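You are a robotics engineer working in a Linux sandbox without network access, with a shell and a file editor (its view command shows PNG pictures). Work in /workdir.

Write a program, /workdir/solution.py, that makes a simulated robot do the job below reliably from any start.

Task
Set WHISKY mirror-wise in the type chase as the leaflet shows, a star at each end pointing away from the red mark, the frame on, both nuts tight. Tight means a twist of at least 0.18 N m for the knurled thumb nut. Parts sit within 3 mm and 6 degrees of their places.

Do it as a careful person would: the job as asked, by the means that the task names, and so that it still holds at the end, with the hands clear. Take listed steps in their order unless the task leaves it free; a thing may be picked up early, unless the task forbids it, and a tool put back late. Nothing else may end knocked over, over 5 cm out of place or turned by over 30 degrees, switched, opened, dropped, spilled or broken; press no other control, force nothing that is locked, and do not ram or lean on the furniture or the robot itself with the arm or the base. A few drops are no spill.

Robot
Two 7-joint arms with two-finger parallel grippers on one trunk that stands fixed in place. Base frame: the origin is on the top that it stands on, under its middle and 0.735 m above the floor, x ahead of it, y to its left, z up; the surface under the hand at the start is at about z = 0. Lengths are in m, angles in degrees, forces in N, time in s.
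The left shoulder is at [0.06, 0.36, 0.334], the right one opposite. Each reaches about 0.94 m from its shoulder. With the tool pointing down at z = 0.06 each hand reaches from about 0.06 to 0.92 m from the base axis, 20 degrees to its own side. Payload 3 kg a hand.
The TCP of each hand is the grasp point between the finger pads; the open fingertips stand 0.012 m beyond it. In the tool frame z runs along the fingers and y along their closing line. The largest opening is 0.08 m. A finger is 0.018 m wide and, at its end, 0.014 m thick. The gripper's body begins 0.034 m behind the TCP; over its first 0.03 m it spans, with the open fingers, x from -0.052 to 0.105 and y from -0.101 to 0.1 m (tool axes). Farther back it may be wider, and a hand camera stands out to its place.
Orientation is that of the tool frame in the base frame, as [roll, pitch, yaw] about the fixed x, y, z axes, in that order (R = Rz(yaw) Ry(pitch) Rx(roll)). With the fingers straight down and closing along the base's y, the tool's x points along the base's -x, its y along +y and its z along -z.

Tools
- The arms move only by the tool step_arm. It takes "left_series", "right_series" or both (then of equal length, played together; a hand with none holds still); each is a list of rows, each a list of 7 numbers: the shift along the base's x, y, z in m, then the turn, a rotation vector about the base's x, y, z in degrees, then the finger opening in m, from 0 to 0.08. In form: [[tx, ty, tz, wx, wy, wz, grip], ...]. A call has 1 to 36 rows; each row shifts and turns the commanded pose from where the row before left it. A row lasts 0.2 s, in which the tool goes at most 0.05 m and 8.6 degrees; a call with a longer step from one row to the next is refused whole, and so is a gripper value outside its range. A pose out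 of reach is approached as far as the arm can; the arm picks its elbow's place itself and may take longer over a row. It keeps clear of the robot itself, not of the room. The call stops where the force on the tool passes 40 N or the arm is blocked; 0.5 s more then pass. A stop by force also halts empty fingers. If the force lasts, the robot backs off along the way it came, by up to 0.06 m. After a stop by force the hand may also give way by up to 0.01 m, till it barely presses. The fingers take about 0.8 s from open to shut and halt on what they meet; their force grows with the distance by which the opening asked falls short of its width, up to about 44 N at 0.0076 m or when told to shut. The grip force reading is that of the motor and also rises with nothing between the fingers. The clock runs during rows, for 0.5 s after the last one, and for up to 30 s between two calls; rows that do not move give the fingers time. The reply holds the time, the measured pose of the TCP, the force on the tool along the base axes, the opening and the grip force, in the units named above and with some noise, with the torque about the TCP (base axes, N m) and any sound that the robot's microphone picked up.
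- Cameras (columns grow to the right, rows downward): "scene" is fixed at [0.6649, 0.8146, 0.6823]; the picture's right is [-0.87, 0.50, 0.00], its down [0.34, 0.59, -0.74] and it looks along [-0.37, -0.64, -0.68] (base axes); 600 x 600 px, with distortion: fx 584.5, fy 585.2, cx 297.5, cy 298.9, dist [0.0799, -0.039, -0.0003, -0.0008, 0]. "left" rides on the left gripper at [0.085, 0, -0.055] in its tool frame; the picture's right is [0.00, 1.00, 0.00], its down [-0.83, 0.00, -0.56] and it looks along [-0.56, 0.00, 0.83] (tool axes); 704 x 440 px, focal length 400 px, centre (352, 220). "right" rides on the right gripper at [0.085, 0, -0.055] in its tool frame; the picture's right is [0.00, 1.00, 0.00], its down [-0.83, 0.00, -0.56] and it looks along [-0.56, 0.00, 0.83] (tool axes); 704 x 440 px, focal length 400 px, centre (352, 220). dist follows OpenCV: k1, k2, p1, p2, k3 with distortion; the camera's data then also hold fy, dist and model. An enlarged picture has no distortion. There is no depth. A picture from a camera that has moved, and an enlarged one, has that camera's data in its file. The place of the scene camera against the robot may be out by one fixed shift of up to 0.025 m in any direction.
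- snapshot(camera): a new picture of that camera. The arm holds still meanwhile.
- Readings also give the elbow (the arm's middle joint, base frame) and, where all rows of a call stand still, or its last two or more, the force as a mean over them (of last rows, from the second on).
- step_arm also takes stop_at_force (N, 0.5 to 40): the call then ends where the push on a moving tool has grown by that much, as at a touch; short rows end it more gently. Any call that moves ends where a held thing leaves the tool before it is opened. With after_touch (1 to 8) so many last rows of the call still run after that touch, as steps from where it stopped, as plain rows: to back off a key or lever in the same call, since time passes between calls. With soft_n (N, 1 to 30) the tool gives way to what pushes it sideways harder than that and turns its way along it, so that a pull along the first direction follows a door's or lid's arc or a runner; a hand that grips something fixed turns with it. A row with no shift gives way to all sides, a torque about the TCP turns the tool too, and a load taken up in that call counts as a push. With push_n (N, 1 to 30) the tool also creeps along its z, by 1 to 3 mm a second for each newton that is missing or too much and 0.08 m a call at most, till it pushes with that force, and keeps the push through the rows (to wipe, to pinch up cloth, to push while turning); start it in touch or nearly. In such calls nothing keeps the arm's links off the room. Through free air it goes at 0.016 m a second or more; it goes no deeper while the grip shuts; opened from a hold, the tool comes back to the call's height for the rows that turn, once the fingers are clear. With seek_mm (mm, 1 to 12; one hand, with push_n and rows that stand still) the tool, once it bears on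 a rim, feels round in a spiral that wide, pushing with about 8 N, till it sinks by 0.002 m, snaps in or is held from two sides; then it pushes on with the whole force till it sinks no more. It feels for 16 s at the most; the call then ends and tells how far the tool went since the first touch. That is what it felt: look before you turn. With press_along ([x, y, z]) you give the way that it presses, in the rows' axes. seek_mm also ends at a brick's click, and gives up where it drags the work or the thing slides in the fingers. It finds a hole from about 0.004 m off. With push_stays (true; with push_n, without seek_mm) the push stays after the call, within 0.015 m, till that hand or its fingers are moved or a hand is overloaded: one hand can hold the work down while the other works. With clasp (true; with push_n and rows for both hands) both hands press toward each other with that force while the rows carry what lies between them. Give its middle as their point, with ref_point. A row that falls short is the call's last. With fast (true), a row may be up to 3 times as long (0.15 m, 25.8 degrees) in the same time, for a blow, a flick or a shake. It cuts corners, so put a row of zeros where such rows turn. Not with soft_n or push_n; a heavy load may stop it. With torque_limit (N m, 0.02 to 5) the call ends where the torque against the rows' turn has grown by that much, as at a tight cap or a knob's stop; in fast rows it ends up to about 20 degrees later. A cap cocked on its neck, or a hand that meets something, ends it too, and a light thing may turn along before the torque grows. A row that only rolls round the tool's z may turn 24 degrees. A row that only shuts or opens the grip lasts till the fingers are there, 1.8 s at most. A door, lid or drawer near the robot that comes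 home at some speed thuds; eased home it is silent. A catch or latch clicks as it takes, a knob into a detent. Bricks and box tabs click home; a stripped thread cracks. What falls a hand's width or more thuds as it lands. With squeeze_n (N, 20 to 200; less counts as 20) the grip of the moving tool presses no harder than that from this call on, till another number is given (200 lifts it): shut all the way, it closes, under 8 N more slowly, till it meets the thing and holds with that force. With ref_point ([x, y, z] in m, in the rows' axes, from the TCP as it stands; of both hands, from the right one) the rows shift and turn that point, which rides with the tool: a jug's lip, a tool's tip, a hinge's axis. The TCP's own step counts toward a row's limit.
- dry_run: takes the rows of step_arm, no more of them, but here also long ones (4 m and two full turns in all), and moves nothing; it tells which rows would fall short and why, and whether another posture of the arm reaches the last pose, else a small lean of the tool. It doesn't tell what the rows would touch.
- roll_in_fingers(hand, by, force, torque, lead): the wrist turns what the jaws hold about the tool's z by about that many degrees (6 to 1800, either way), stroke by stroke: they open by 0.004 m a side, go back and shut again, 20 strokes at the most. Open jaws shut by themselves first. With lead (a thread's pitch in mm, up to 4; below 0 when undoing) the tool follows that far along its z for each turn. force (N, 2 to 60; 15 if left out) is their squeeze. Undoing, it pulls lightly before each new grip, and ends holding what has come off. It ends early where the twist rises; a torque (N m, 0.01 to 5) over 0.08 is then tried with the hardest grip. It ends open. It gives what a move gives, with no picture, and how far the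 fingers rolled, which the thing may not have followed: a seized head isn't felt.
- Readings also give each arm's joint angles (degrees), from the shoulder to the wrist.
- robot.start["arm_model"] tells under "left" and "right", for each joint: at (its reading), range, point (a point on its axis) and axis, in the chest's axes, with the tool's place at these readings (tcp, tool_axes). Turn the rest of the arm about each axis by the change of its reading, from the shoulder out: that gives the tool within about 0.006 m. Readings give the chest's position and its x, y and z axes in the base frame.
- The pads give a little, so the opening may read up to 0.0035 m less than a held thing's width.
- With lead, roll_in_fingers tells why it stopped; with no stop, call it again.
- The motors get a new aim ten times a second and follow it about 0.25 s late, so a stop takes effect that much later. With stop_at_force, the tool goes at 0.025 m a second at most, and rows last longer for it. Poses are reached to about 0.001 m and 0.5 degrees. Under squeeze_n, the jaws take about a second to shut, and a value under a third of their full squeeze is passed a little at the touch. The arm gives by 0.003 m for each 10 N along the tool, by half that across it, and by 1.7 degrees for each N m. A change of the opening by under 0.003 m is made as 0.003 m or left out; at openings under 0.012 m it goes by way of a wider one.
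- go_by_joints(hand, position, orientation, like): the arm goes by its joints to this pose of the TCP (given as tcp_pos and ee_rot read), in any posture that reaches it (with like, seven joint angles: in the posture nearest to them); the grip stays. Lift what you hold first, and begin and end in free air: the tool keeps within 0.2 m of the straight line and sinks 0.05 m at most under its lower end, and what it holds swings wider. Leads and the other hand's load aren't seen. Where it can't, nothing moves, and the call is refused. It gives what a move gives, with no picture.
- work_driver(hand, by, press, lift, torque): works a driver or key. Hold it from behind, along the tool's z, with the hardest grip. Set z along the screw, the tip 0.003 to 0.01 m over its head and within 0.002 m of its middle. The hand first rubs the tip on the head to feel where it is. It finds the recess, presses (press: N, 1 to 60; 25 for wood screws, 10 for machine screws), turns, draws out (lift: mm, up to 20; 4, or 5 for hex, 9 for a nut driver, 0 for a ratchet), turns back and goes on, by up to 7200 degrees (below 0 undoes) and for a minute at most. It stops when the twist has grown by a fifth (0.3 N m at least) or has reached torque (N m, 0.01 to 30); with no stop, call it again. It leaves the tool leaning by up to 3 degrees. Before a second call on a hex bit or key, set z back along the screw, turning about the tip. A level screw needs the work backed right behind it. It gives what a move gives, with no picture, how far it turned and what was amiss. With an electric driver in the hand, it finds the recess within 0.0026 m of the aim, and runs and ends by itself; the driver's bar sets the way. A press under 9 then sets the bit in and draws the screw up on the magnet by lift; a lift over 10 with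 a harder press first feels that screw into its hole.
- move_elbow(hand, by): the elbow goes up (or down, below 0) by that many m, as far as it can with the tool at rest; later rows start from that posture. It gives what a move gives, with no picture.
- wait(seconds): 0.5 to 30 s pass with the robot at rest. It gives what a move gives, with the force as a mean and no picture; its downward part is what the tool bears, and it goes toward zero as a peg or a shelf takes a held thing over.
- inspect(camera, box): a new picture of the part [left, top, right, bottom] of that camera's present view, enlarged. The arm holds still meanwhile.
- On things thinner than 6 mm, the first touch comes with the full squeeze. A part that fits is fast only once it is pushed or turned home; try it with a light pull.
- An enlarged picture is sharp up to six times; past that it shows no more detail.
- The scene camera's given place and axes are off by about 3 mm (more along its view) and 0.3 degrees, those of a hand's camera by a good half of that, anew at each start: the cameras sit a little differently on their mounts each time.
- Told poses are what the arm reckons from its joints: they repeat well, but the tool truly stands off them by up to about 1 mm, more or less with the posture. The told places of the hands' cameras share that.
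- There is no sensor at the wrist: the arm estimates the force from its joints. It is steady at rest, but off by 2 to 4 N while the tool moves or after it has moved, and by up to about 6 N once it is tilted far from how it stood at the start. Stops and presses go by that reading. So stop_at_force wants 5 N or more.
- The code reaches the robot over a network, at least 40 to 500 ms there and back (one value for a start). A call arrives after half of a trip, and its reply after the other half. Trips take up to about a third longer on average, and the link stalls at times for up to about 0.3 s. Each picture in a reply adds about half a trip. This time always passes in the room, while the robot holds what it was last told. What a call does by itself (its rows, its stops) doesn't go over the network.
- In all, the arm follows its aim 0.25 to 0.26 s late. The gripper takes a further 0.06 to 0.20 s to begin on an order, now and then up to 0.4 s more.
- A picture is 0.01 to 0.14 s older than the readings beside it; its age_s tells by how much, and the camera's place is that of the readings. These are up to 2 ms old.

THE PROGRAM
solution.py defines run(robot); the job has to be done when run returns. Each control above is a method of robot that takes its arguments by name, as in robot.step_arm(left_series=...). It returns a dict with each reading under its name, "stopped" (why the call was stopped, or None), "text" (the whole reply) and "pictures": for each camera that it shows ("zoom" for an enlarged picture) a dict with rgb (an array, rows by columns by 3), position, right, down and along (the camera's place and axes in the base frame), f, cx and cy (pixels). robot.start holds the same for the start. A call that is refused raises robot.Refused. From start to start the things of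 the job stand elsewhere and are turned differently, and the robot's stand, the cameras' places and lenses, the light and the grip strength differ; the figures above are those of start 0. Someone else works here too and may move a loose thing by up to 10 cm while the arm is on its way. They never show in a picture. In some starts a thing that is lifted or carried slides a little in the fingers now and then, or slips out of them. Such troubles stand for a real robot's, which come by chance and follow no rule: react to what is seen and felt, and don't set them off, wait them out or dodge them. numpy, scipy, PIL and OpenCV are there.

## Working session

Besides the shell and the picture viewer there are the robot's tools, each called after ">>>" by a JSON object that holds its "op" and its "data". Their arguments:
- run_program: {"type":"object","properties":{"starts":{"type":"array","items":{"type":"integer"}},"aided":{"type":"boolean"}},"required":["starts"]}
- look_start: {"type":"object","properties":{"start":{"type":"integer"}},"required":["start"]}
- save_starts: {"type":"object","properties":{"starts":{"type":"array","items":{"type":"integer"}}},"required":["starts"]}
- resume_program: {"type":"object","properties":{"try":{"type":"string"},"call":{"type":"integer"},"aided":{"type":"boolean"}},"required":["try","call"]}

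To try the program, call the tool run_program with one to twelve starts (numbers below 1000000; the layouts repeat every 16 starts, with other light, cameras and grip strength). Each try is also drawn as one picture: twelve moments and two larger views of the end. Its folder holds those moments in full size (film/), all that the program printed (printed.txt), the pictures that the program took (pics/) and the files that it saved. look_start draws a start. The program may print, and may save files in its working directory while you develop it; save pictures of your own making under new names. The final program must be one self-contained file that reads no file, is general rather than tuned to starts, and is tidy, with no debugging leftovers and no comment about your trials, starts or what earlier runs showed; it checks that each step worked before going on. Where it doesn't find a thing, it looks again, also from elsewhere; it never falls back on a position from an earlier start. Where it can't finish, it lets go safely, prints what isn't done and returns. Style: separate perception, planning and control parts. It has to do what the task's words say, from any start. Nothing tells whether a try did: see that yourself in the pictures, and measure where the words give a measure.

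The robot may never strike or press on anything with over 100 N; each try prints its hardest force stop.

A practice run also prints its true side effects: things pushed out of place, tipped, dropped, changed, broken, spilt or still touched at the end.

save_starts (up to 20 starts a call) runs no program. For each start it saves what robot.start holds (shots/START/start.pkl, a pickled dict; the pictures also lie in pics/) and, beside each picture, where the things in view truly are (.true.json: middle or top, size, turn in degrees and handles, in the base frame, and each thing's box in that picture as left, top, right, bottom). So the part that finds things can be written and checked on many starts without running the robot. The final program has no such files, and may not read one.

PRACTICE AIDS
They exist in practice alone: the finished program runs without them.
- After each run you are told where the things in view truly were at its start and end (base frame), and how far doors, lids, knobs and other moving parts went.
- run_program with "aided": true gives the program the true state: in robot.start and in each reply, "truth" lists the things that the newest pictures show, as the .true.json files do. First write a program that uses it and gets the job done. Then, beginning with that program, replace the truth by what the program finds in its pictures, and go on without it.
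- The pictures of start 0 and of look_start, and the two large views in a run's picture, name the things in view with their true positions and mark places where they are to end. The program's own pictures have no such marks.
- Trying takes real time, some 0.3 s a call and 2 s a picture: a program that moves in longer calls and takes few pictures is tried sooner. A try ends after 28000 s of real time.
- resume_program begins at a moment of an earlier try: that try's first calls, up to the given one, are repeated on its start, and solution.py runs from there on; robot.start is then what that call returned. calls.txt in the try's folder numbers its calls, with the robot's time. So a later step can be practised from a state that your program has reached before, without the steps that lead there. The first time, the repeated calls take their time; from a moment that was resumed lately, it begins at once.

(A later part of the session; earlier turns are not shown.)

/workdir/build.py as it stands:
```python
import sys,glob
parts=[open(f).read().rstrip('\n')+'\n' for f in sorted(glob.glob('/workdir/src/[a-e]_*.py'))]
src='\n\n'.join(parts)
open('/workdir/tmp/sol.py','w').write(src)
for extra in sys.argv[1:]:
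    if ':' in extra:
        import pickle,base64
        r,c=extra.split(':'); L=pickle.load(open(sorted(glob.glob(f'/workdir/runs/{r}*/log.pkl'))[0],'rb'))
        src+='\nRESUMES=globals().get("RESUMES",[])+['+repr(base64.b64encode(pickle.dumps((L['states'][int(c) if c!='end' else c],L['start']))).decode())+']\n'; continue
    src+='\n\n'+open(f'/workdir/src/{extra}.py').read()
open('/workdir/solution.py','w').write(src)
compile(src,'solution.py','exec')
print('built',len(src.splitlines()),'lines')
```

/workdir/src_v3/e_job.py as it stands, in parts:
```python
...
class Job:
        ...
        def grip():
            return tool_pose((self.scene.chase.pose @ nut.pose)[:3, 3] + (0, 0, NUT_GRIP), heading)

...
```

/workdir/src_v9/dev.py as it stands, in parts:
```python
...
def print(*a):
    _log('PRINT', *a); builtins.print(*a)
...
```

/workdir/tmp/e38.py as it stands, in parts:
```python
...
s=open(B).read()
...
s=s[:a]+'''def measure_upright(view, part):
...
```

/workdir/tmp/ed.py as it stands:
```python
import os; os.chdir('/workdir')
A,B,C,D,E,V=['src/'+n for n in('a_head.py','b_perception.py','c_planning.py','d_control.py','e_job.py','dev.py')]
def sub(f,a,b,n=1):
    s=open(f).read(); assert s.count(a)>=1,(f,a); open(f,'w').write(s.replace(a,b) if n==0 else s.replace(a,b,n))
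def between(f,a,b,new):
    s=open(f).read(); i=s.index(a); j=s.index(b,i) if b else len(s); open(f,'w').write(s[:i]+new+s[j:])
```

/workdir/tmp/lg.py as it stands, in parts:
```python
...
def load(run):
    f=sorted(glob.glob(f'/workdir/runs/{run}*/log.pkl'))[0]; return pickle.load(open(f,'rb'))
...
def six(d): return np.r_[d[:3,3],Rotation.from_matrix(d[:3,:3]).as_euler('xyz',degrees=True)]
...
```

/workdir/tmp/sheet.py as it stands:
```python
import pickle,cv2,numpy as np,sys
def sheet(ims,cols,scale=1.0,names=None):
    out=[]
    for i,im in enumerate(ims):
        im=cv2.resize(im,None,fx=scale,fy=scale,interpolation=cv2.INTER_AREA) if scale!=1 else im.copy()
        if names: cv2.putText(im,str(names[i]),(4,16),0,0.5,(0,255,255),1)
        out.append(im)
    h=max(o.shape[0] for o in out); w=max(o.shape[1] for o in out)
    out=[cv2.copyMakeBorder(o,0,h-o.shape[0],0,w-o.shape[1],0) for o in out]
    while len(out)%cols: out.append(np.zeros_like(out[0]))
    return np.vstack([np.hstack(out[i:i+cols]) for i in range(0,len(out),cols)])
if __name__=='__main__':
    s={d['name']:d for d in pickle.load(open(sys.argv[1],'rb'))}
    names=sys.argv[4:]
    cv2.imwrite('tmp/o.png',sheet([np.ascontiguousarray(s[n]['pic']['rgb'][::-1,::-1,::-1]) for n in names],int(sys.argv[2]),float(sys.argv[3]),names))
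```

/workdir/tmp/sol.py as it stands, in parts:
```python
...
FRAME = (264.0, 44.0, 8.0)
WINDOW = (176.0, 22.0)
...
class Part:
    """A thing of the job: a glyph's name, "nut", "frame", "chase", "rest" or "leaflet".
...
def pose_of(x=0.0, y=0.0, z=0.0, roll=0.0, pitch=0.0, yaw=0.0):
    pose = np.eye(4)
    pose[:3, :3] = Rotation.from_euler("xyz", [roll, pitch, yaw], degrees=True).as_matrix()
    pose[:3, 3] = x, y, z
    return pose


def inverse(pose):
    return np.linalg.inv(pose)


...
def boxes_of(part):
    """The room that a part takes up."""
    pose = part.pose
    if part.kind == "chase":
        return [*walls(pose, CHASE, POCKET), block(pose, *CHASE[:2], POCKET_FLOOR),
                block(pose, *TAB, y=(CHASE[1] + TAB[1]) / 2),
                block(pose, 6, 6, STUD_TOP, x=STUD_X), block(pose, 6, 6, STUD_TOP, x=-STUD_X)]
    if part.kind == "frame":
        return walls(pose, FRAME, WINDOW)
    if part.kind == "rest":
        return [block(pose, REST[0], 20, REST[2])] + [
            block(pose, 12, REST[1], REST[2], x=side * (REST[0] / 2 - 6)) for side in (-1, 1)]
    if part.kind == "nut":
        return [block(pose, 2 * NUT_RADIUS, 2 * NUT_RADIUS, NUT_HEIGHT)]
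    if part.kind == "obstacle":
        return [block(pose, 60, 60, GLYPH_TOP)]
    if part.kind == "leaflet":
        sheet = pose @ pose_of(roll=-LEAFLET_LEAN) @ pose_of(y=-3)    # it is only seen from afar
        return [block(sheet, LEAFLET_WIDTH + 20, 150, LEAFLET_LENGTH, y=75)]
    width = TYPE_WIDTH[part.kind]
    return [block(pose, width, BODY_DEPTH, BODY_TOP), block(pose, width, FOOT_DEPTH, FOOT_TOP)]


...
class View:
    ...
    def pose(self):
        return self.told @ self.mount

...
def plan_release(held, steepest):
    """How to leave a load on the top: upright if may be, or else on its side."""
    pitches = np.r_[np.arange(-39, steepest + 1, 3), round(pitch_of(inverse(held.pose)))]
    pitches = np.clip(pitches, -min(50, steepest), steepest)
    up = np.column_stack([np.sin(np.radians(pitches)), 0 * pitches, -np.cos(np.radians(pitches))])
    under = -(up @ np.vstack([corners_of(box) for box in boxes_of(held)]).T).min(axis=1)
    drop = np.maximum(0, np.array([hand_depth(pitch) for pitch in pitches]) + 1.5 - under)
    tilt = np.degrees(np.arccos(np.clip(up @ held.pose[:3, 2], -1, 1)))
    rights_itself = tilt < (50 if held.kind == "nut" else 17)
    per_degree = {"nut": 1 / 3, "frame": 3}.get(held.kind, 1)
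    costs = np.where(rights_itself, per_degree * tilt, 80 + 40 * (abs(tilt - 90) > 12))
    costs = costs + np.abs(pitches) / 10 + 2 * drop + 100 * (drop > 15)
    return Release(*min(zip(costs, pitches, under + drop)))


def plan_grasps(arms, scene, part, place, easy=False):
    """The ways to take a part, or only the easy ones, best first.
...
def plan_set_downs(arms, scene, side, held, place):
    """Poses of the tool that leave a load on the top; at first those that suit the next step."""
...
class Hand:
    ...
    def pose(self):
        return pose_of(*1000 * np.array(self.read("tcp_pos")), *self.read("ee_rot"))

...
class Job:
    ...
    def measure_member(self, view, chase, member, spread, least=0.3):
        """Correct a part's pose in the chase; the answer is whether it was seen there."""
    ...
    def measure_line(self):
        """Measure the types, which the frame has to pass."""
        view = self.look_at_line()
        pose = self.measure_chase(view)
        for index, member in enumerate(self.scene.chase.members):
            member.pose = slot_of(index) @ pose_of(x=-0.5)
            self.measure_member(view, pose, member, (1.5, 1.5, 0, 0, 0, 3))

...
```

View /workdir/runs/048_start82/film.png

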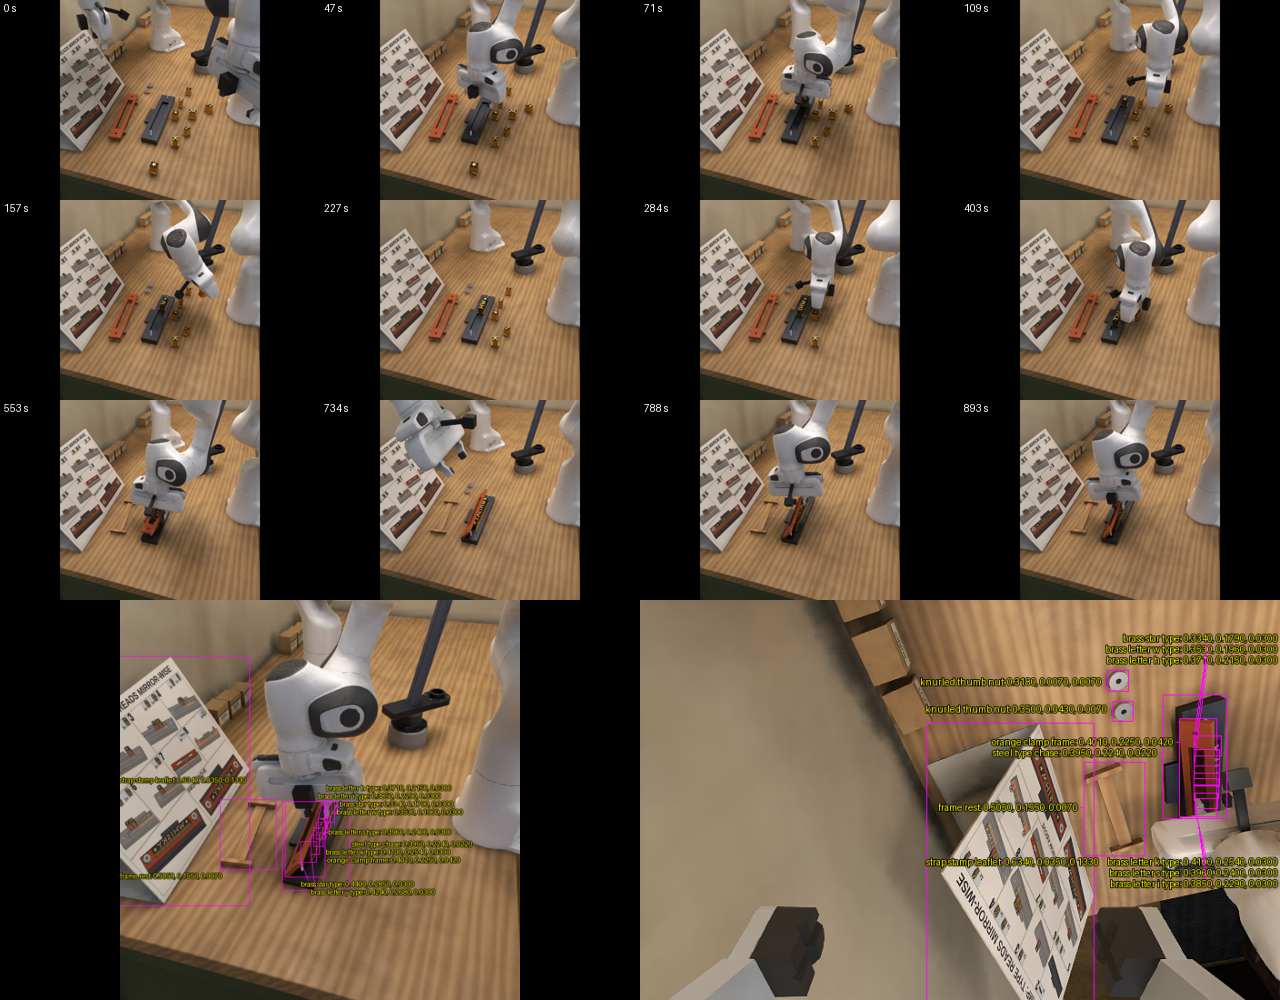

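```bash
cd /workdir; cat > tmp/e40.py <<'EOF'
from ed import *
between(C,'''    if part.kind == "frame":
        rail = (FRAME[1] - WINDOW[1]) / 2''','''    if part.kind == "nut":
        uphill''','''    if part.kind == "frame":
        rail, lean = (FRAME[1] - WINDOW[1]) / 2, np.degrees(np.arctan2(*part.pose[2, 1:3]))
        spots, side = (0, 30, -30, 65, -65), (FRAME[1] - rail) / 2
        if abs(lean) > 30:    # its upper rail is then pinched from corner to corner
            return [(pose_of(x, np.sign(lean) * side, FRAME[2] / 2, roll=-lean),
                     np.hypot(rail, FRAME[2]), 7) for x in spots]
        return [(pose_of(x, y, FRAME[2] / 2), rail if y else FRAME[1], 11.5)
                for x, y in product(spots, (0, side, -side)) if y or abs(lean) < 12]
''')
sub(E,'self.measure_member(view, pose, member, (1.5, 1.5, 0, 0, 0, 3))','self.measure_member(view, pose, member, (1.5, 1.5, 0, 0, 0, 3), least=0.45)')
EOF
(cd tmp; python3 e40.py); python3 build.py; cat > tmp/t37.py <<'EOF'
import sys; sys.path.insert(0,'/workdir/tmp')
from lg import *
L=load('048'); st=L['states'][28]
def part(f): return f and Part(f[0], f[1], f[2], tuple(map(part, f[3])), *f[4:])
class R: start=dict(L['start'],pictures={k:dict(f=f,rgb=np.zeros((440,704,3))) for k,f in load('047')['start']['pictures'].items()}); Refused=Exception
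j=Job(R); s=j.scene
s.chase,s.leaflet,s.rest,s.loose,s.standing=part(st['chase']),part(st['leaflet']),part(st['rest']),[part(p) for p in st['loose']],st['standing']
fr=[p for p in s.loose if p.kind=='frame'][0]; print(six(fr.pose))
for g in plan_grasps(j.arms,s,fr,None)[:8]:
    t=g.pose@g.grip.aim; h=Part('frame',inverse(g.grip.hold),fallen=True); print(g.side,six(inverse(s.chase.pose)@t),g.grip.opening,g.grip.cost,plan_release(h,75))
print([six(t) for t in islice(plan_set_downs(j.arms,s,'left',h,None),2)])
EOF
python3 tmp/t37.py
```

```text
built 2250 lines
[398.55 226.67  39.63  53.98  -0.07  47.88]
left [ -3.92   4.94  62.33 180.     0.     2.75] 19.601470508735446 35.27034218584419 Release(cost=np.float64(87.2), pitch=np.int64(72), height=np.float64(138.04055962853758))
left [  -3.92    4.94   62.33 -180.     -0.   -177.25] 19.60147050873545 35.270342185844214 Release(cost=np.float64(87.2), pitch=np.int64(72), height=np.float64(138.06302614904956))
left [-33.88   3.49  62.36 180.     0.     2.75] 19.601470508735446 42.76572866221571 Release(cost=np.float64(87.2), pitch=np.int64(72), height=np.float64(109.52053742793777))
left [ -33.88    3.49   62.36 -180.     -0.   -177.25] 19.60147050873545 42.76572866221572 Release(cost=np.float64(87.2), pitch=np.int64(72), height=np.float64(166.60634986226137))
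left [ 26.05   6.38  62.29 180.     0.     2.75] 19.601470508735446 42.75869541700954 Release(cost=np.float64(87.2), pitch=np.int64(72), height=np.float64(166.5605818291374))
left [  26.05    6.38   62.29 -180.     -0.   -177.25] 19.60147050873545 42.75869541700958 Release(cost=np.float64(87.2), pitch=np.int64(72), height=np.float64(109.51970243583774))
left [  -3.92    4.94   62.33 -175.     -0.   -177.25] 20.19419364106005 45.622305302031194 Release(cost=np.float64(87.2), pitch=np.int64(72), height=np.float64(138.05413079898227))
left [ -3.92   4.94  62.33 175.     0.     2.75] 20.19419364106005 45.62230530203121 Release(cost=np.float64(87.2), pitch=np.int64(72), height=np.float64(138.03166427909858))
[array([ 316.45,  276.73,  138.03, -180.  ,  -72.  , -157.45]), array([ 275.43,  253.32,  138.03, -180.  ,  -72.  , -120.95])]
```

```bash
cd /workdir; cat > tmp/e41.py <<'EOF'
from ed import *
sub(C,'''    rights_itself = tilt < (50 if held.kind == "nut" else 17)
''','''    rights_itself = tilt < {"nut": 50, "frame": 180}.get(held.kind, 17)
''')
EOF
(cd tmp; python3 e41.py); python3 build.py; python3 tmp/t37.py | tail -4;  python3 build.py dev 047:334 x2
```

```text
built 2250 lines
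left [  26.05    6.38   62.29 -180.     -0.   -177.25] 19.60147050873545 42.75869541700958 Release(cost=np.float64(161.93640496152358), pitch=np.int64(0), height=np.float64(40.61926909630844))
left [ -3.92   4.94  62.33 175.     0.     2.75] 20.19419364106005 45.62230530203121 Release(cost=np.float64(161.91737362877626), pitch=np.int64(0), height=np.float64(40.62818577820277))
left [  -3.92    4.94   62.33 -175.     -0.   -177.25] 20.19419364106005 45.622305302031194 Release(cost=np.float64(161.91737362877626), pitch=np.int64(0), height=np.float64(40.62818577820278))
[array([ 244.52,   79.82,   40.63, -180.  ,    0.  ,  169.61]), array([209.04,  56.78,  40.63, 180.  ,   0.  , 117.92])]
built 2388 lines
```

>>> {"op": "resume_program", "data": {"try": "046_start82", "call": 314, "aided": true}}

```text
start 82: the program ran to its end; ended at 1527 s after 437 calls; force stops 0; side effects: none; picture: runs/049_start82/film.png
truly, at the start (base frame, m): steel type chase middle [0.395, 0.224, 0.022], turned -135.0 degrees; brass star type middle [0.333, 0.262, 0.019], turned -145.0 degrees; brass letter y type middle [0.192, 0.146, 0.019], turned 129.0 degrees; brass letter k type middle [0.405, 0.38, 0.019], turned -121.0 degrees; brass letter s type middle [0.271, 0.205, 0.019], turned -42.0 degrees; brass letter i type middle [0.34, 0.356, 0.019], turned 105.0 degrees; brass letter h type middle [0.187, 0.287, 0.019], turned -78.0 degrees; brass letter w type middle [0.269, 0.288, 0.019], turned -41.0 degrees; brass star type middle [0.521, 0.442, 0.019], turned -47.0 degrees; orange clamp frame middle [0.505, 0.155, 0.018], turned -128.0 degrees; knurled thumb nut middle [0.318, 0.007, 0.007], turned 13.0 degrees; knurled thumb nut middle [0.35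, 0.043, 0.007], turned 134.0 degrees; strap stamp leaflet middle [0.634, 0.035, 0.133], turned -132.0 degrees; frame rest middle [0.505, 0.155, 0.007], turned -128.0 degrees
truly, at the end (base frame, m): steel type chase middle [0.394, 0.224, 0.022], turned -135.0 degrees; brass star type middle [0.439, 0.285, 0.029], turned -135.0 degrees; brass letter y type middle [0.423, 0.269, 0.029], turned -135.0 degrees; brass letter k type middle [0.409, 0.254, 0.029], turned -135.0 degrees; brass letter s type middle [0.395, 0.24, 0.029], turned 45.0 degrees; brass letter i type middle [0.384, 0.23, 0.029], turned -135.0 degrees; brass letter h type middle [0.371, 0.216, 0.029], turned -135.0 degrees; brass letter w type middle [0.352, 0.197, 0.029], turned -135.0 degrees; brass star type middle [0.333, 0.179, 0.029], turned -135.0 degrees; orange clamp frame middle [0.386, 0.231, 0.026], turned -135.0 degrees; knurled thumb nut middle [0.466, 0.312, 0.037], turned -46.0 degrees; knurled thumb nut middle [0.307, 0.152, 0.037], turned -60.0 degrees
Setback: the fingers did not get the frame.
[]
```

```bash
cd /workdir; grep -v " view " runs/049_start82/log.txt | sed 's/q\[[^]]*\]//' | grep -v "go_by\|seen nut\|seen leaf\|seen chase\|confirm\|measure_member<measure_line\|_nut" | cut -c1-215 | head -90
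```

```text
#2 558s l open<recover<experiment n1 [408.4 246.6  99.9] h-135.3 p8.3 F[1.5, -0.4, -2.8] Tz-0.17 w65.7   
   fit1 frame find_frame<take_stock<survey move [-2.58  0.09  0.   -0.   -0.   -0.04] support [0.16 0.29 0.13 0.33 0.12 0.29] truth 2.3 9.5 -8.0 yaw -0.0 tilt 53
   fit2 frame find_frame<take_stock<survey move [-6.8   8.21  0.    0.    0.   -0.11] support [0.15 0.32 0.15 0.31 0.14 0.27] truth 6.5 2.9 -22.0 yaw -0.1 tilt 53
   seen frame FALLEN 0.35 [402.86 230.32  57.37  63.92  -0.88  47.96] truth -5.9 -1.4 35.4 yaw -0.0 tilt 53
   fit3 chase measure_chase<measure_chase<measure_line move [ 0.37 -0.07  0.18  0.    0.   -0.02] support [0.35 0.63 0.54 0.56 0.48 0.54] truth 0.2 0.2 0.2 yaw 0.1 tilt 0
   fit12 frame measure_fallen<take<take_any move [-0.35 -1.79 -0.8   2.7  -0.34  1.28] support [0.05 0.55 0.57 0.61 0.52 0.51] truth -5.6 -1.4 33.4 yaw 0.2 tilt 53
#31 606s l follow<take<take_any n3 [398.5 231.1  98.6] h48.1 p0.0 F[-0.6, -0.5, 0.1] Tz-0.04 w19.5   
#32 608s l feel_to<take<take_any n7 [398.  230.1  74.2] h47.7 p-0.0 F[-0.4, 1.3, 0.1] Tz0.0 w19.5   
#33 609s l settle<take<take_any n5 [398.8 231.1  74.3] h47.7 p-0.0 F[0.7, 0.3, 0.2] Tz-0.02 w19.5   
#34 611s l shut<take<take_any n2 [398.8 231.1  74.5] h47.7 p-0.0 F[0.5, -0.2, 1.7] Tz-0.03 w0.0   
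#35 612s l open<take<take_any n1 [398.5 231.1  73.4] h47.7 p-0.0 F[0.5, 0.8, -0.5] Tz-0.02 w20.1   
PRINT Setback: the fingers did not get the frame.
#36 613s l open<recover<attempt n1 [398.5 231.1  73.3] h47.7 p-0.0 F[0.5, 0.8, -0.4] Tz-0.02 w27.9   
#37 614s l lift<recover<attempt n4 [399.  230.3 100. ] h47.7 p-0.0 F[1.5, -0.7, -1.3] Tz-0.05 w27.9   
   fit15 frame find_frame<take_stock<survey move [-6.21  7.69 -0.    0.   -0.    0.9 ] support [0.24 0.52 0.32 0.44 0.29 0.35] truth 7.0 -10.0 -8.0 yaw -0.1 tilt 53
   fit16 frame find_frame<take_stock<survey move [-5.93  7.39  0.   -0.    0.    0.57] support [0.18 0.56 0.19 0.5  0.14 0.42] truth 6.7 -8.4 -22.0 yaw -0.4 tilt 53
   seen frame FALLEN 0.54 [403.33 221.96  36.26  61.12  -0.32  46.  ] truth -0.2 0.3 14.3 yaw 0.0 tilt 53
   fit17 chase measure_chase<measure_chase<measure_line move [ 0.24 -0.5   0.23  0.    0.    0.04] support [0.46 0.52 0.52 0.46 0.48 0.44] truth 0.4 0.2 0.2 yaw 0.2 tilt 0
   fit26 frame measure_fallen<take<take_any move [-0.21 -2.18 -1.55  1.21 -0.39  0.5 ] support [0.25 0.43 0.44 0.56 0.4  0.37] truth -0.0 -0.0 11.6 yaw -0.1 tilt 53
#66 659s l follow<take<take_any n4 [398.5 223.3  84.9] h45.9 p0.0 F[2.1, -0.3, 0.6] Tz0.12 w20.4   
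#67 661s l feel_to<take<take_any n7 [398.1 223.6  59.7] h45.8 p0.0 F[-0.2, 1.5, 0.3] Tz0.04 w20.7   
#68 662s l shut<take<take_any n2 [398.9 223.3  62.1] h46.3 p0.3 F[0.4, -1.1, 4.5] Tz0.02 w11.4   
#69 663s l lift<take<take_any n5 [398.5 223.7  97.8] h46.2 p0.3 F[0.4, -0.4, -3.6] Tz0.06 w11.1  load@chase [  -2.61   16.45   74.09   66.21   -0.02 -178.98] 
#70 664s l lift<set_down<fetch n2 [398.5 223.8 100. ] h46.2 p0.3 F[1.0, 0.5, -3.4] Tz0.03 w11.1  load@chase [  -2.68   16.38   76.29   66.21   -0.02 -178.98] 
   fit27 frame measure_held<measure_load<set_down move [-0.01  5.38  1.34  2.83 -0.01  0.42] support [0.   0.58 0.7  0.55 0.68 0.54] truth 2.6 -3.2 22.7 yaw 0.3 tilt 69
   fit28 frame best_fit<measure_held<measure_load move [ 0.02  1.07  1.27 -2.46  0.31 -0.21] support [0.16 0.34 0.3  0.27 0.32 0.37] truth -6.4 0.1 36.6 yaw -1.9 tilt 69
   fit29 frame best_fit<measure_held<measure_load move [ 0.47  1.52  0.68 -0.5   0.34 -0.18] support [0.14 0.33 0.31 0.27 0.33 0.35] truth -5.8 -0.7 36.5 yaw -1.5 tilt 69
   fit30 frame best_fit<measure_held<measure_load move [-0.75  1.22  0.37 -0.21  0.35 -0.26] support [0.03 0.36 0.34 0.29 0.39 0.4 ] truth -3.7 -0.9 35.3 yaw -1.3 tilt 69
   fit31 frame best_fit<measure_held<measure_load move [-0.    3.61 -0.29  2.45  0.88  0.27] support [0.   0.37 0.4  0.28 0.48 0.43] truth -2.8 -2.5 37.1 yaw -0.2 tilt 69
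   fit32 frame best_fit<measure_held<measure_load move [-0.    2.9  -1.44  3.68  1.39 -0.22] support [0.   0.38 0.46 0.3  0.53 0.43] truth -2.0 -3.3 35.8 yaw 0.3 tilt 69
   fit33 frame best_fit<measure_held<measure_load move [-0.    1.96 -2.16  4.24  1.65 -0.9 ] support [0.   0.43 0.57 0.39 0.62 0.47] truth -1.1 -3.6 34.4 yaw 0.5 tilt 69
   fit34 frame best_fit<measure_held<measure_load move [-0.    0.17 -2.84  4.44  1.31 -1.01] support [0.   0.5  0.65 0.47 0.67 0.51] truth -0.1 -3.5 32.4 yaw 0.4 tilt 69
   fit35 frame best_fit<measure_held<measure_load move [-0.01 -4.96 -2.7  -1.1   0.58 -0.45] support [0.   0.47 0.49 0.3  0.58 0.53] truth 0.9 -1.3 27.6 yaw 0.3 tilt 69
   fit36 frame best_fit<measure_held<measure_load move [ 0.01 -5.84 -3.13 -0.95 -0.08  0.47] support [0.   0.46 0.49 0.3  0.55 0.48] truth 2.4 -1.3 26.6 yaw 0.3 tilt 69
   fit37 frame best_fit<measure_held<measure_load move [ 0.03 -5.77 -3.17 -0.52 -0.82  1.4 ] support [0.   0.45 0.48 0.28 0.52 0.44] truth 4.0 -1.4 26.7 yaw 0.3 tilt 69
   fit38 frame best_fit<measure_held<measure_load move [ 0.01 -3.31 -2.23  1.18 -1.07  0.59] support [0.   0.36 0.43 0.21 0.43 0.3 ] truth 5.3 -1.5 29.5 yaw -0.0 tilt 69
   fit39 frame best_fit<measure_held<measure_load move [-0.   -3.67  2.08 -0.29 -0.61 -0.03] support [0.   0.43 0.33 0.38 0.38 0.45] truth 6.4 2.6 31.0 yaw 0.4 tilt 69
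   fit40 frame best_fit<measure_held<measure_load move [ 0.02  0.53  2.99  1.34  0.12 -1.37] support [0.   0.43 0.37 0.4  0.46 0.48] truth 6.9 1.8 35.4 yaw 0.8 tilt 69
   fit41 frame best_fit<measure_held<measure_load move [ 0.04  8.44  0.77  6.25 -0.56 -0.65] support [0.   0.44 0.38 0.26 0.41 0.45] truth 6.5 -3.4 41.8 yaw 0.7 tilt 69
   fit42 frame best_fit<measure_held<measure_load move [-0.02 -5.36  0.68  0.38 -0.69 -0.69] support [0.   0.49 0.36 0.4  0.48 0.52] truth 11.0 2.1 30.0 yaw 0.9 tilt 69
   fit43 frame best_fit<measure_held<measure_load move [-0.03  3.3   0.13 -1.13 -0.72 -1.06] support [0.   0.47 0.4  0.3  0.47 0.43] truth 9.8 -1.9 37.7 yaw 1.0 tilt 69
   fit44 frame best_fit<measure_held<measure_load move [-1.13 -5.08 -2.13  3.67 -0.65  0.46] support [0.   0.22 0.22 0.21 0.4  0.38] truth 15.2 -0.4 30.7 yaw 2.0 tilt 69
   fit45 frame best_fit<measure_held<measure_load move [ 0.31  0.4   1.67 -3.87  0.15 -0.28] support [0.15 0.35 0.31 0.3  0.31 0.36] truth -6.8 0.4 32.3 yaw -2.1 tilt 69
   fit46 frame best_fit<measure_held<measure_load move [ 2.28 -1.9  -2.93  2.21  0.83  1.89] support [0.14 0.34 0.35 0.22 0.24 0.24] truth -9.1 -2.9 28.9 yaw -0.2 tilt 69
   fit47 frame best_fit<measure_held<measure_load move [-1.3   2.3  -1.11  3.91  0.73  1.29] support [0.04 0.34 0.36 0.24 0.25 0.25] truth -3.0 -3.1 31.6 yaw -0.2 tilt 69
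   fit48 frame best_fit<measure_held<measure_load move [ 0.   -0.28 -2.35  2.73  1.12  0.78] support [0.   0.36 0.4  0.25 0.29 0.28] truth -3.9 -3.1 28.9 yaw 0.2 tilt 69
   fit49 frame best_fit<measure_held<measure_load move [-0.01  1.47 -1.55  2.46  1.36  0.03] support [0.   0.41 0.48 0.31 0.53 0.41] truth -2.3 -3.1 30.4 yaw 0.4 tilt 69
   fit50 frame best_fit<measure_held<measure_load move [ 0.01  2.47 -1.33  3.65  1.75 -1.41] support [0.   0.49 0.61 0.41 0.62 0.48] truth -0.9 -3.4 31.2 yaw 0.4 tilt 69
   fit51 frame best_fit<measure_held<measure_load move [-0.01  0.2  -2.25  3.65  1.43 -1.49] support [0.   0.51 0.65 0.47 0.67 0.52] truth -0.0 -3.3 28.6 yaw 0.3 tilt 69
   fit52 frame best_fit<measure_held<measure_load move [-0.   -1.01 -2.75  3.76  0.76 -0.68] support [0.   0.55 0.69 0.53 0.68 0.51] truth 1.2 -3.3 27.2 yaw 0.3 tilt 69
   fit53 frame best_fit<measure_held<measure_load move [ 0.01 -2.31 -3.29  3.64 -0.13  0.63] support [0.   0.54 0.69 0.53 0.69 0.52] truth 2.5 -3.2 25.8 yaw 0.3 tilt 69
   fit54 frame best_fit<measure_held<measure_load move [ 0.04 -3.12 -3.67  3.51 -1.01  2.15] support [0.   0.56 0.7  0.55 0.67 0.51] truth 3.9 -3.3 24.9 yaw 0.4 tilt 69
   fit55 frame best_fit<measure_held<measure_load move [ 0.02 -4.09 -2.04 -0.62 -1.22  1.64] support [0.   0.41 0.44 0.26 0.45 0.38] truth 5.4 -1.4 24.8 yaw 0.2 tilt 69
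   fit56 frame best_fit<measure_held<measure_load move [ 0.   -3.3  -1.88 -0.02 -0.99  0.51] support [0.   0.34 0.36 0.22 0.34 0.28] truth 6.7 -1.5 25.8 yaw 0.3 tilt 69
   fit57 frame best_fit<measure_held<measure_load move [-0.02 -6.41 -4.9   2.15 -0.16 -0.85] support [0.   0.37 0.39 0.28 0.35 0.27] truth 9.0 -3.0 22.1 yaw 0.8 tilt 69
   fit58 frame best_fit<measure_held<measure_load move [ 0.   -3.52  2.68 -1.3  -0.81 -0.08] support [0.   0.53 0.42 0.46 0.5  0.56] truth 9.0 2.8 28.0 yaw 0.7 tilt 69
   fit59 frame best_fit<measure_held<measure_load move [ 0.15 -1.26 -2.75  2.96 -0.64 -0.9 ] support [0.   0.35 0.39 0.25 0.52 0.39] truth 10.3 -3.0 28.2 yaw 0.8 tilt 69
   fit60 frame best_fit<measure_held<measure_load move [ 0.14 -2.44 -2.92  2.7  -0.86 -0.59] support [0.   0.31 0.31 0.24 0.4  0.33] truth 12.0 -2.7 27.6 yaw 1.0 tilt 69
   fit61 frame best_fit<measure_held<measure_load move [ 0.1  -6.67 -1.05  3.14 -0.13 -2.41] support [0.   0.31 0.28 0.27 0.35 0.19] truth 14.5 0.8 25.2 yaw 1.2 tilt 69
   fit62 frame best_fit<measure_held<measure_load move [-0.06  1.42  1.72 -2.84  0.4   0.69] support [0.13 0.28 0.27 0.2  0.28 0.28] truth -6.1 -0.4 29.0 yaw -1.4 tilt 69
   fit63 frame best_fit<measure_held<measure_load move [ 2.76 -2.07 -1.13 -3.28  0.66  1.86] support [0.13 0.32 0.31 0.21 0.35 0.34] truth -9.3 -1.5 25.6 yaw -0.3 tilt 69
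   fit64 frame best_fit<measure_held<measure_load move [-0.63  0.42 -0.44 -1.36  0.86  1.23] support [0.03 0.37 0.38 0.25 0.44 0.41] truth -4.1 -2.0 26.4 yaw -0.1 tilt 69
   fit65 frame best_fit<measure_held<measure_load move [ 0.    0.61 -1.13  1.3   1.01  0.64] support [0.   0.39 0.41 0.28 0.37 0.34] truth -3.5 -2.7 26.1 yaw 0.0 tilt 69
   fit66 frame best_fit<measure_held<measure_load move [ 0.   -0.1  -1.68  1.68  1.32 -0.08] support [0.   0.41 0.46 0.3  0.4  0.34] truth -2.5 -3.0 25.0 yaw 0.3 tilt 69
   fit67 frame best_fit<measure_held<measure_load move [-0.   -1.4  -2.41  1.9   1.59 -0.88] support [0.   0.45 0.55 0.37 0.52 0.39] truth -1.5 -3.1 23.3 yaw 0.5 tilt 69
   fit68 frame best_fit<measure_held<measure_load move [ 0.    1.53 -1.22  3.16  1.49 -1.69] support [0.   0.54 0.66 0.48 0.67 0.52] truth 0.1 -3.2 26.3 yaw 0.3 tilt 69
   fit69 frame best_fit<measure_held<measure_load move [-0.    0.25 -1.76  3.15  0.82 -0.8 ] support [0.   0.55 0.69 0.52 0.68 0.52] truth 1.3 -3.2 24.8 yaw 0.3 tilt 69
   fit70 frame best_fit<measure_held<measure_load move [-0.    0.15 -1.81  3.33 -0.11  0.65] support [0.   0.57 0.7  0.55 0.69 0.53] truth 2.5 -3.2 24.7 yaw 0.3 tilt 69
   fit71 frame best_fit<measure_held<measure_load move [-0.01 -0.28 -2.01  3.32 -0.99  2.12] support [0.   0.55 0.69 0.53 0.65 0.5 ] truth 3.8 -3.2 24.2 yaw 0.4 tilt 69
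   fit72 frame best_fit<measure_held<measure_load move [ 0.02 -1.78 -2.4   3.62 -1.59  1.93] support [0.   0.47 0.65 0.48 0.6  0.42] truth 5.2 -3.0 22.8 yaw 0.0 tilt 69
   fit73 frame best_fit<measure_held<measure_load move [ 0.05 -3.87 -3.53  2.69 -1.89  3.03] support [0.   0.47 0.56 0.41 0.49 0.4 ] truth 6.9 -3.1 20.6 yaw 0.5 tilt 69
   fit74 frame best_fit<measure_held<measure_load move [ 0.02 -3.6  -3.53  2.93 -1.2   1.27] support [0.   0.39 0.42 0.31 0.37 0.32] truth 8.4 -3.2 21.2 yaw 0.7 tilt 69
   fit75 frame best_fit<measure_held<measure_load move [ 0.22 -2.12 -2.75  2.71 -0.75 -0.22] support [0.01 0.38 0.41 0.28 0.48 0.36] truth 9.2 -3.1 23.1 yaw 0.7 tilt 69
   fit76 frame best_fit<measure_held<measure_load move [-0.13 -3.22 -3.23  2.24 -1.04  0.08] support [0.   0.38 0.4  0.28 0.48 0.36] truth 11.2 -3.0 22.4 yaw 0.9 tilt 69
   fit77 frame best_fit<measure_held<measure_load move [-0.32 -3.59 -2.73  0.1  -0.8  -1.23] support [0.   0.3  0.33 0.23 0.43 0.31] truth 12.8 -2.4 22.8 yaw 0.8 tilt 69
   fit78 frame best_fit<measure_held<measure_load move [-0.13  1.55 -1.82  4.52 -0.6  -1.06] support [0.   0.29 0.33 0.25 0.37 0.3 ] truth 11.9 -3.6 28.0 yaw 1.4 tilt 69
   fit79 frame best_fit<measure_held<measure_load move [-0.75  0.81  1.73 -3.58  0.63  0.48] support [0.03 0.29 0.28 0.22 0.29 0.29] truth -5.7 -0.5 24.3 yaw -1.3 tilt 69
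   fit80 frame best_fit<measure_held<measure_load move [-1.2   3.92  2.47 -3.54  0.73  0.73] support [0.03 0.3  0.29 0.2  0.33 0.32] truth -3.1 -1.1 26.7 yaw -0.8 tilt 69
   fit81 frame best_fit<measure_held<measure_load move [-0.44 -0.11 -0.55 -1.3   1.02  1.19] support [0.02 0.34 0.35 0.22 0.36 0.34] truth -4.4 -2.3 22.0 yaw -0.0 tilt 69
   fit82 frame best_fit<measure_held<measure_load move [ 0.   -0.56 -1.32  1.07  1.04  0.6 ] support [0.   0.38 0.41 0.26 0.3  0.29] truth -3.8 -2.8 21.1 yaw 0.0 tilt 69
   fit83 frame best_fit<measure_held<measure_load move [ 0.   -0.99 -1.54  0.85  1.23 -0.06] support [0.   0.39 0.43 0.28 0.34 0.31] truth -2.7 -2.8 20.3 yaw 0.2 tilt 69
   fit84 frame best_fit<measure_held<measure_load move [-0.01 -0.79 -1.58  1.26  1.67 -1.25] support [0.   0.46 0.55 0.38 0.53 0.4 ] truth -1.3 -3.0 20.2 yaw 0.4 tilt 69
   fit85 frame best_fit<measure_held<measure_load move [ 0.02  2.98 -0.08  2.59  1.38 -1.48] support [0.   0.51 0.63 0.45 0.61 0.45] truth 0.3 -3.1 24.1 yaw 0.3 tilt 69
   fit86 frame best_fit<measure_held<measure_load move [ 0.01  3.63  0.13  3.1   0.85 -0.89] support [0.   0.56 0.69 0.53 0.69 0.53] truth 1.5 -3.2 24.7 yaw 0.3 tilt 69
   fit87 frame best_fit<measure_held<measure_load move [-0.    3.48  0.06  3.27 -0.12  0.66] support [0.   0.56 0.7  0.54 0.69 0.53] truth 2.5 -3.2 24.5 yaw 0.3 tilt 69
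   fit88 frame best_fit<measure_held<measure_load move [-0.02  2.73 -0.23  3.23 -1.07  2.1 ] support [0.   0.56 0.69 0.53 0.66 0.51] truth 3.7 -3.2 23.7 yaw 0.3 tilt 69
   fit89 frame best_fit<measure_held<measure_load move [ 0.01 -0.25 -1.28  3.07 -1.68  2.19] support [0.   0.5  0.65 0.5  0.6  0.45] truth 5.0 -2.9 20.7 yaw 0.0 tilt 69
   fit90 frame best_fit<measure_held<measure_load move [ 0.02 -2.   -2.29  2.14 -1.98  3.33] support [0.   0.46 0.53 0.39 0.48 0.43] truth 6.6 -3.1 18.8 yaw 0.5 tilt 69
   fit91 frame best_fit<measure_held<measure_load move [ 0.03 -4.9  -3.51  1.78 -1.41  1.73] support [0.   0.41 0.43 0.32 0.4  0.38] truth 8.6 -3.0 16.0 yaw 0.6 tilt 69
   fit92 frame best_fit<measure_held<measure_load move [-0.21 -2.45 -2.29  1.19 -0.53 -0.59] support [0.01 0.38 0.4  0.28 0.49 0.38] truth 9.6 -2.9 19.1 yaw 0.8 tilt 69
```

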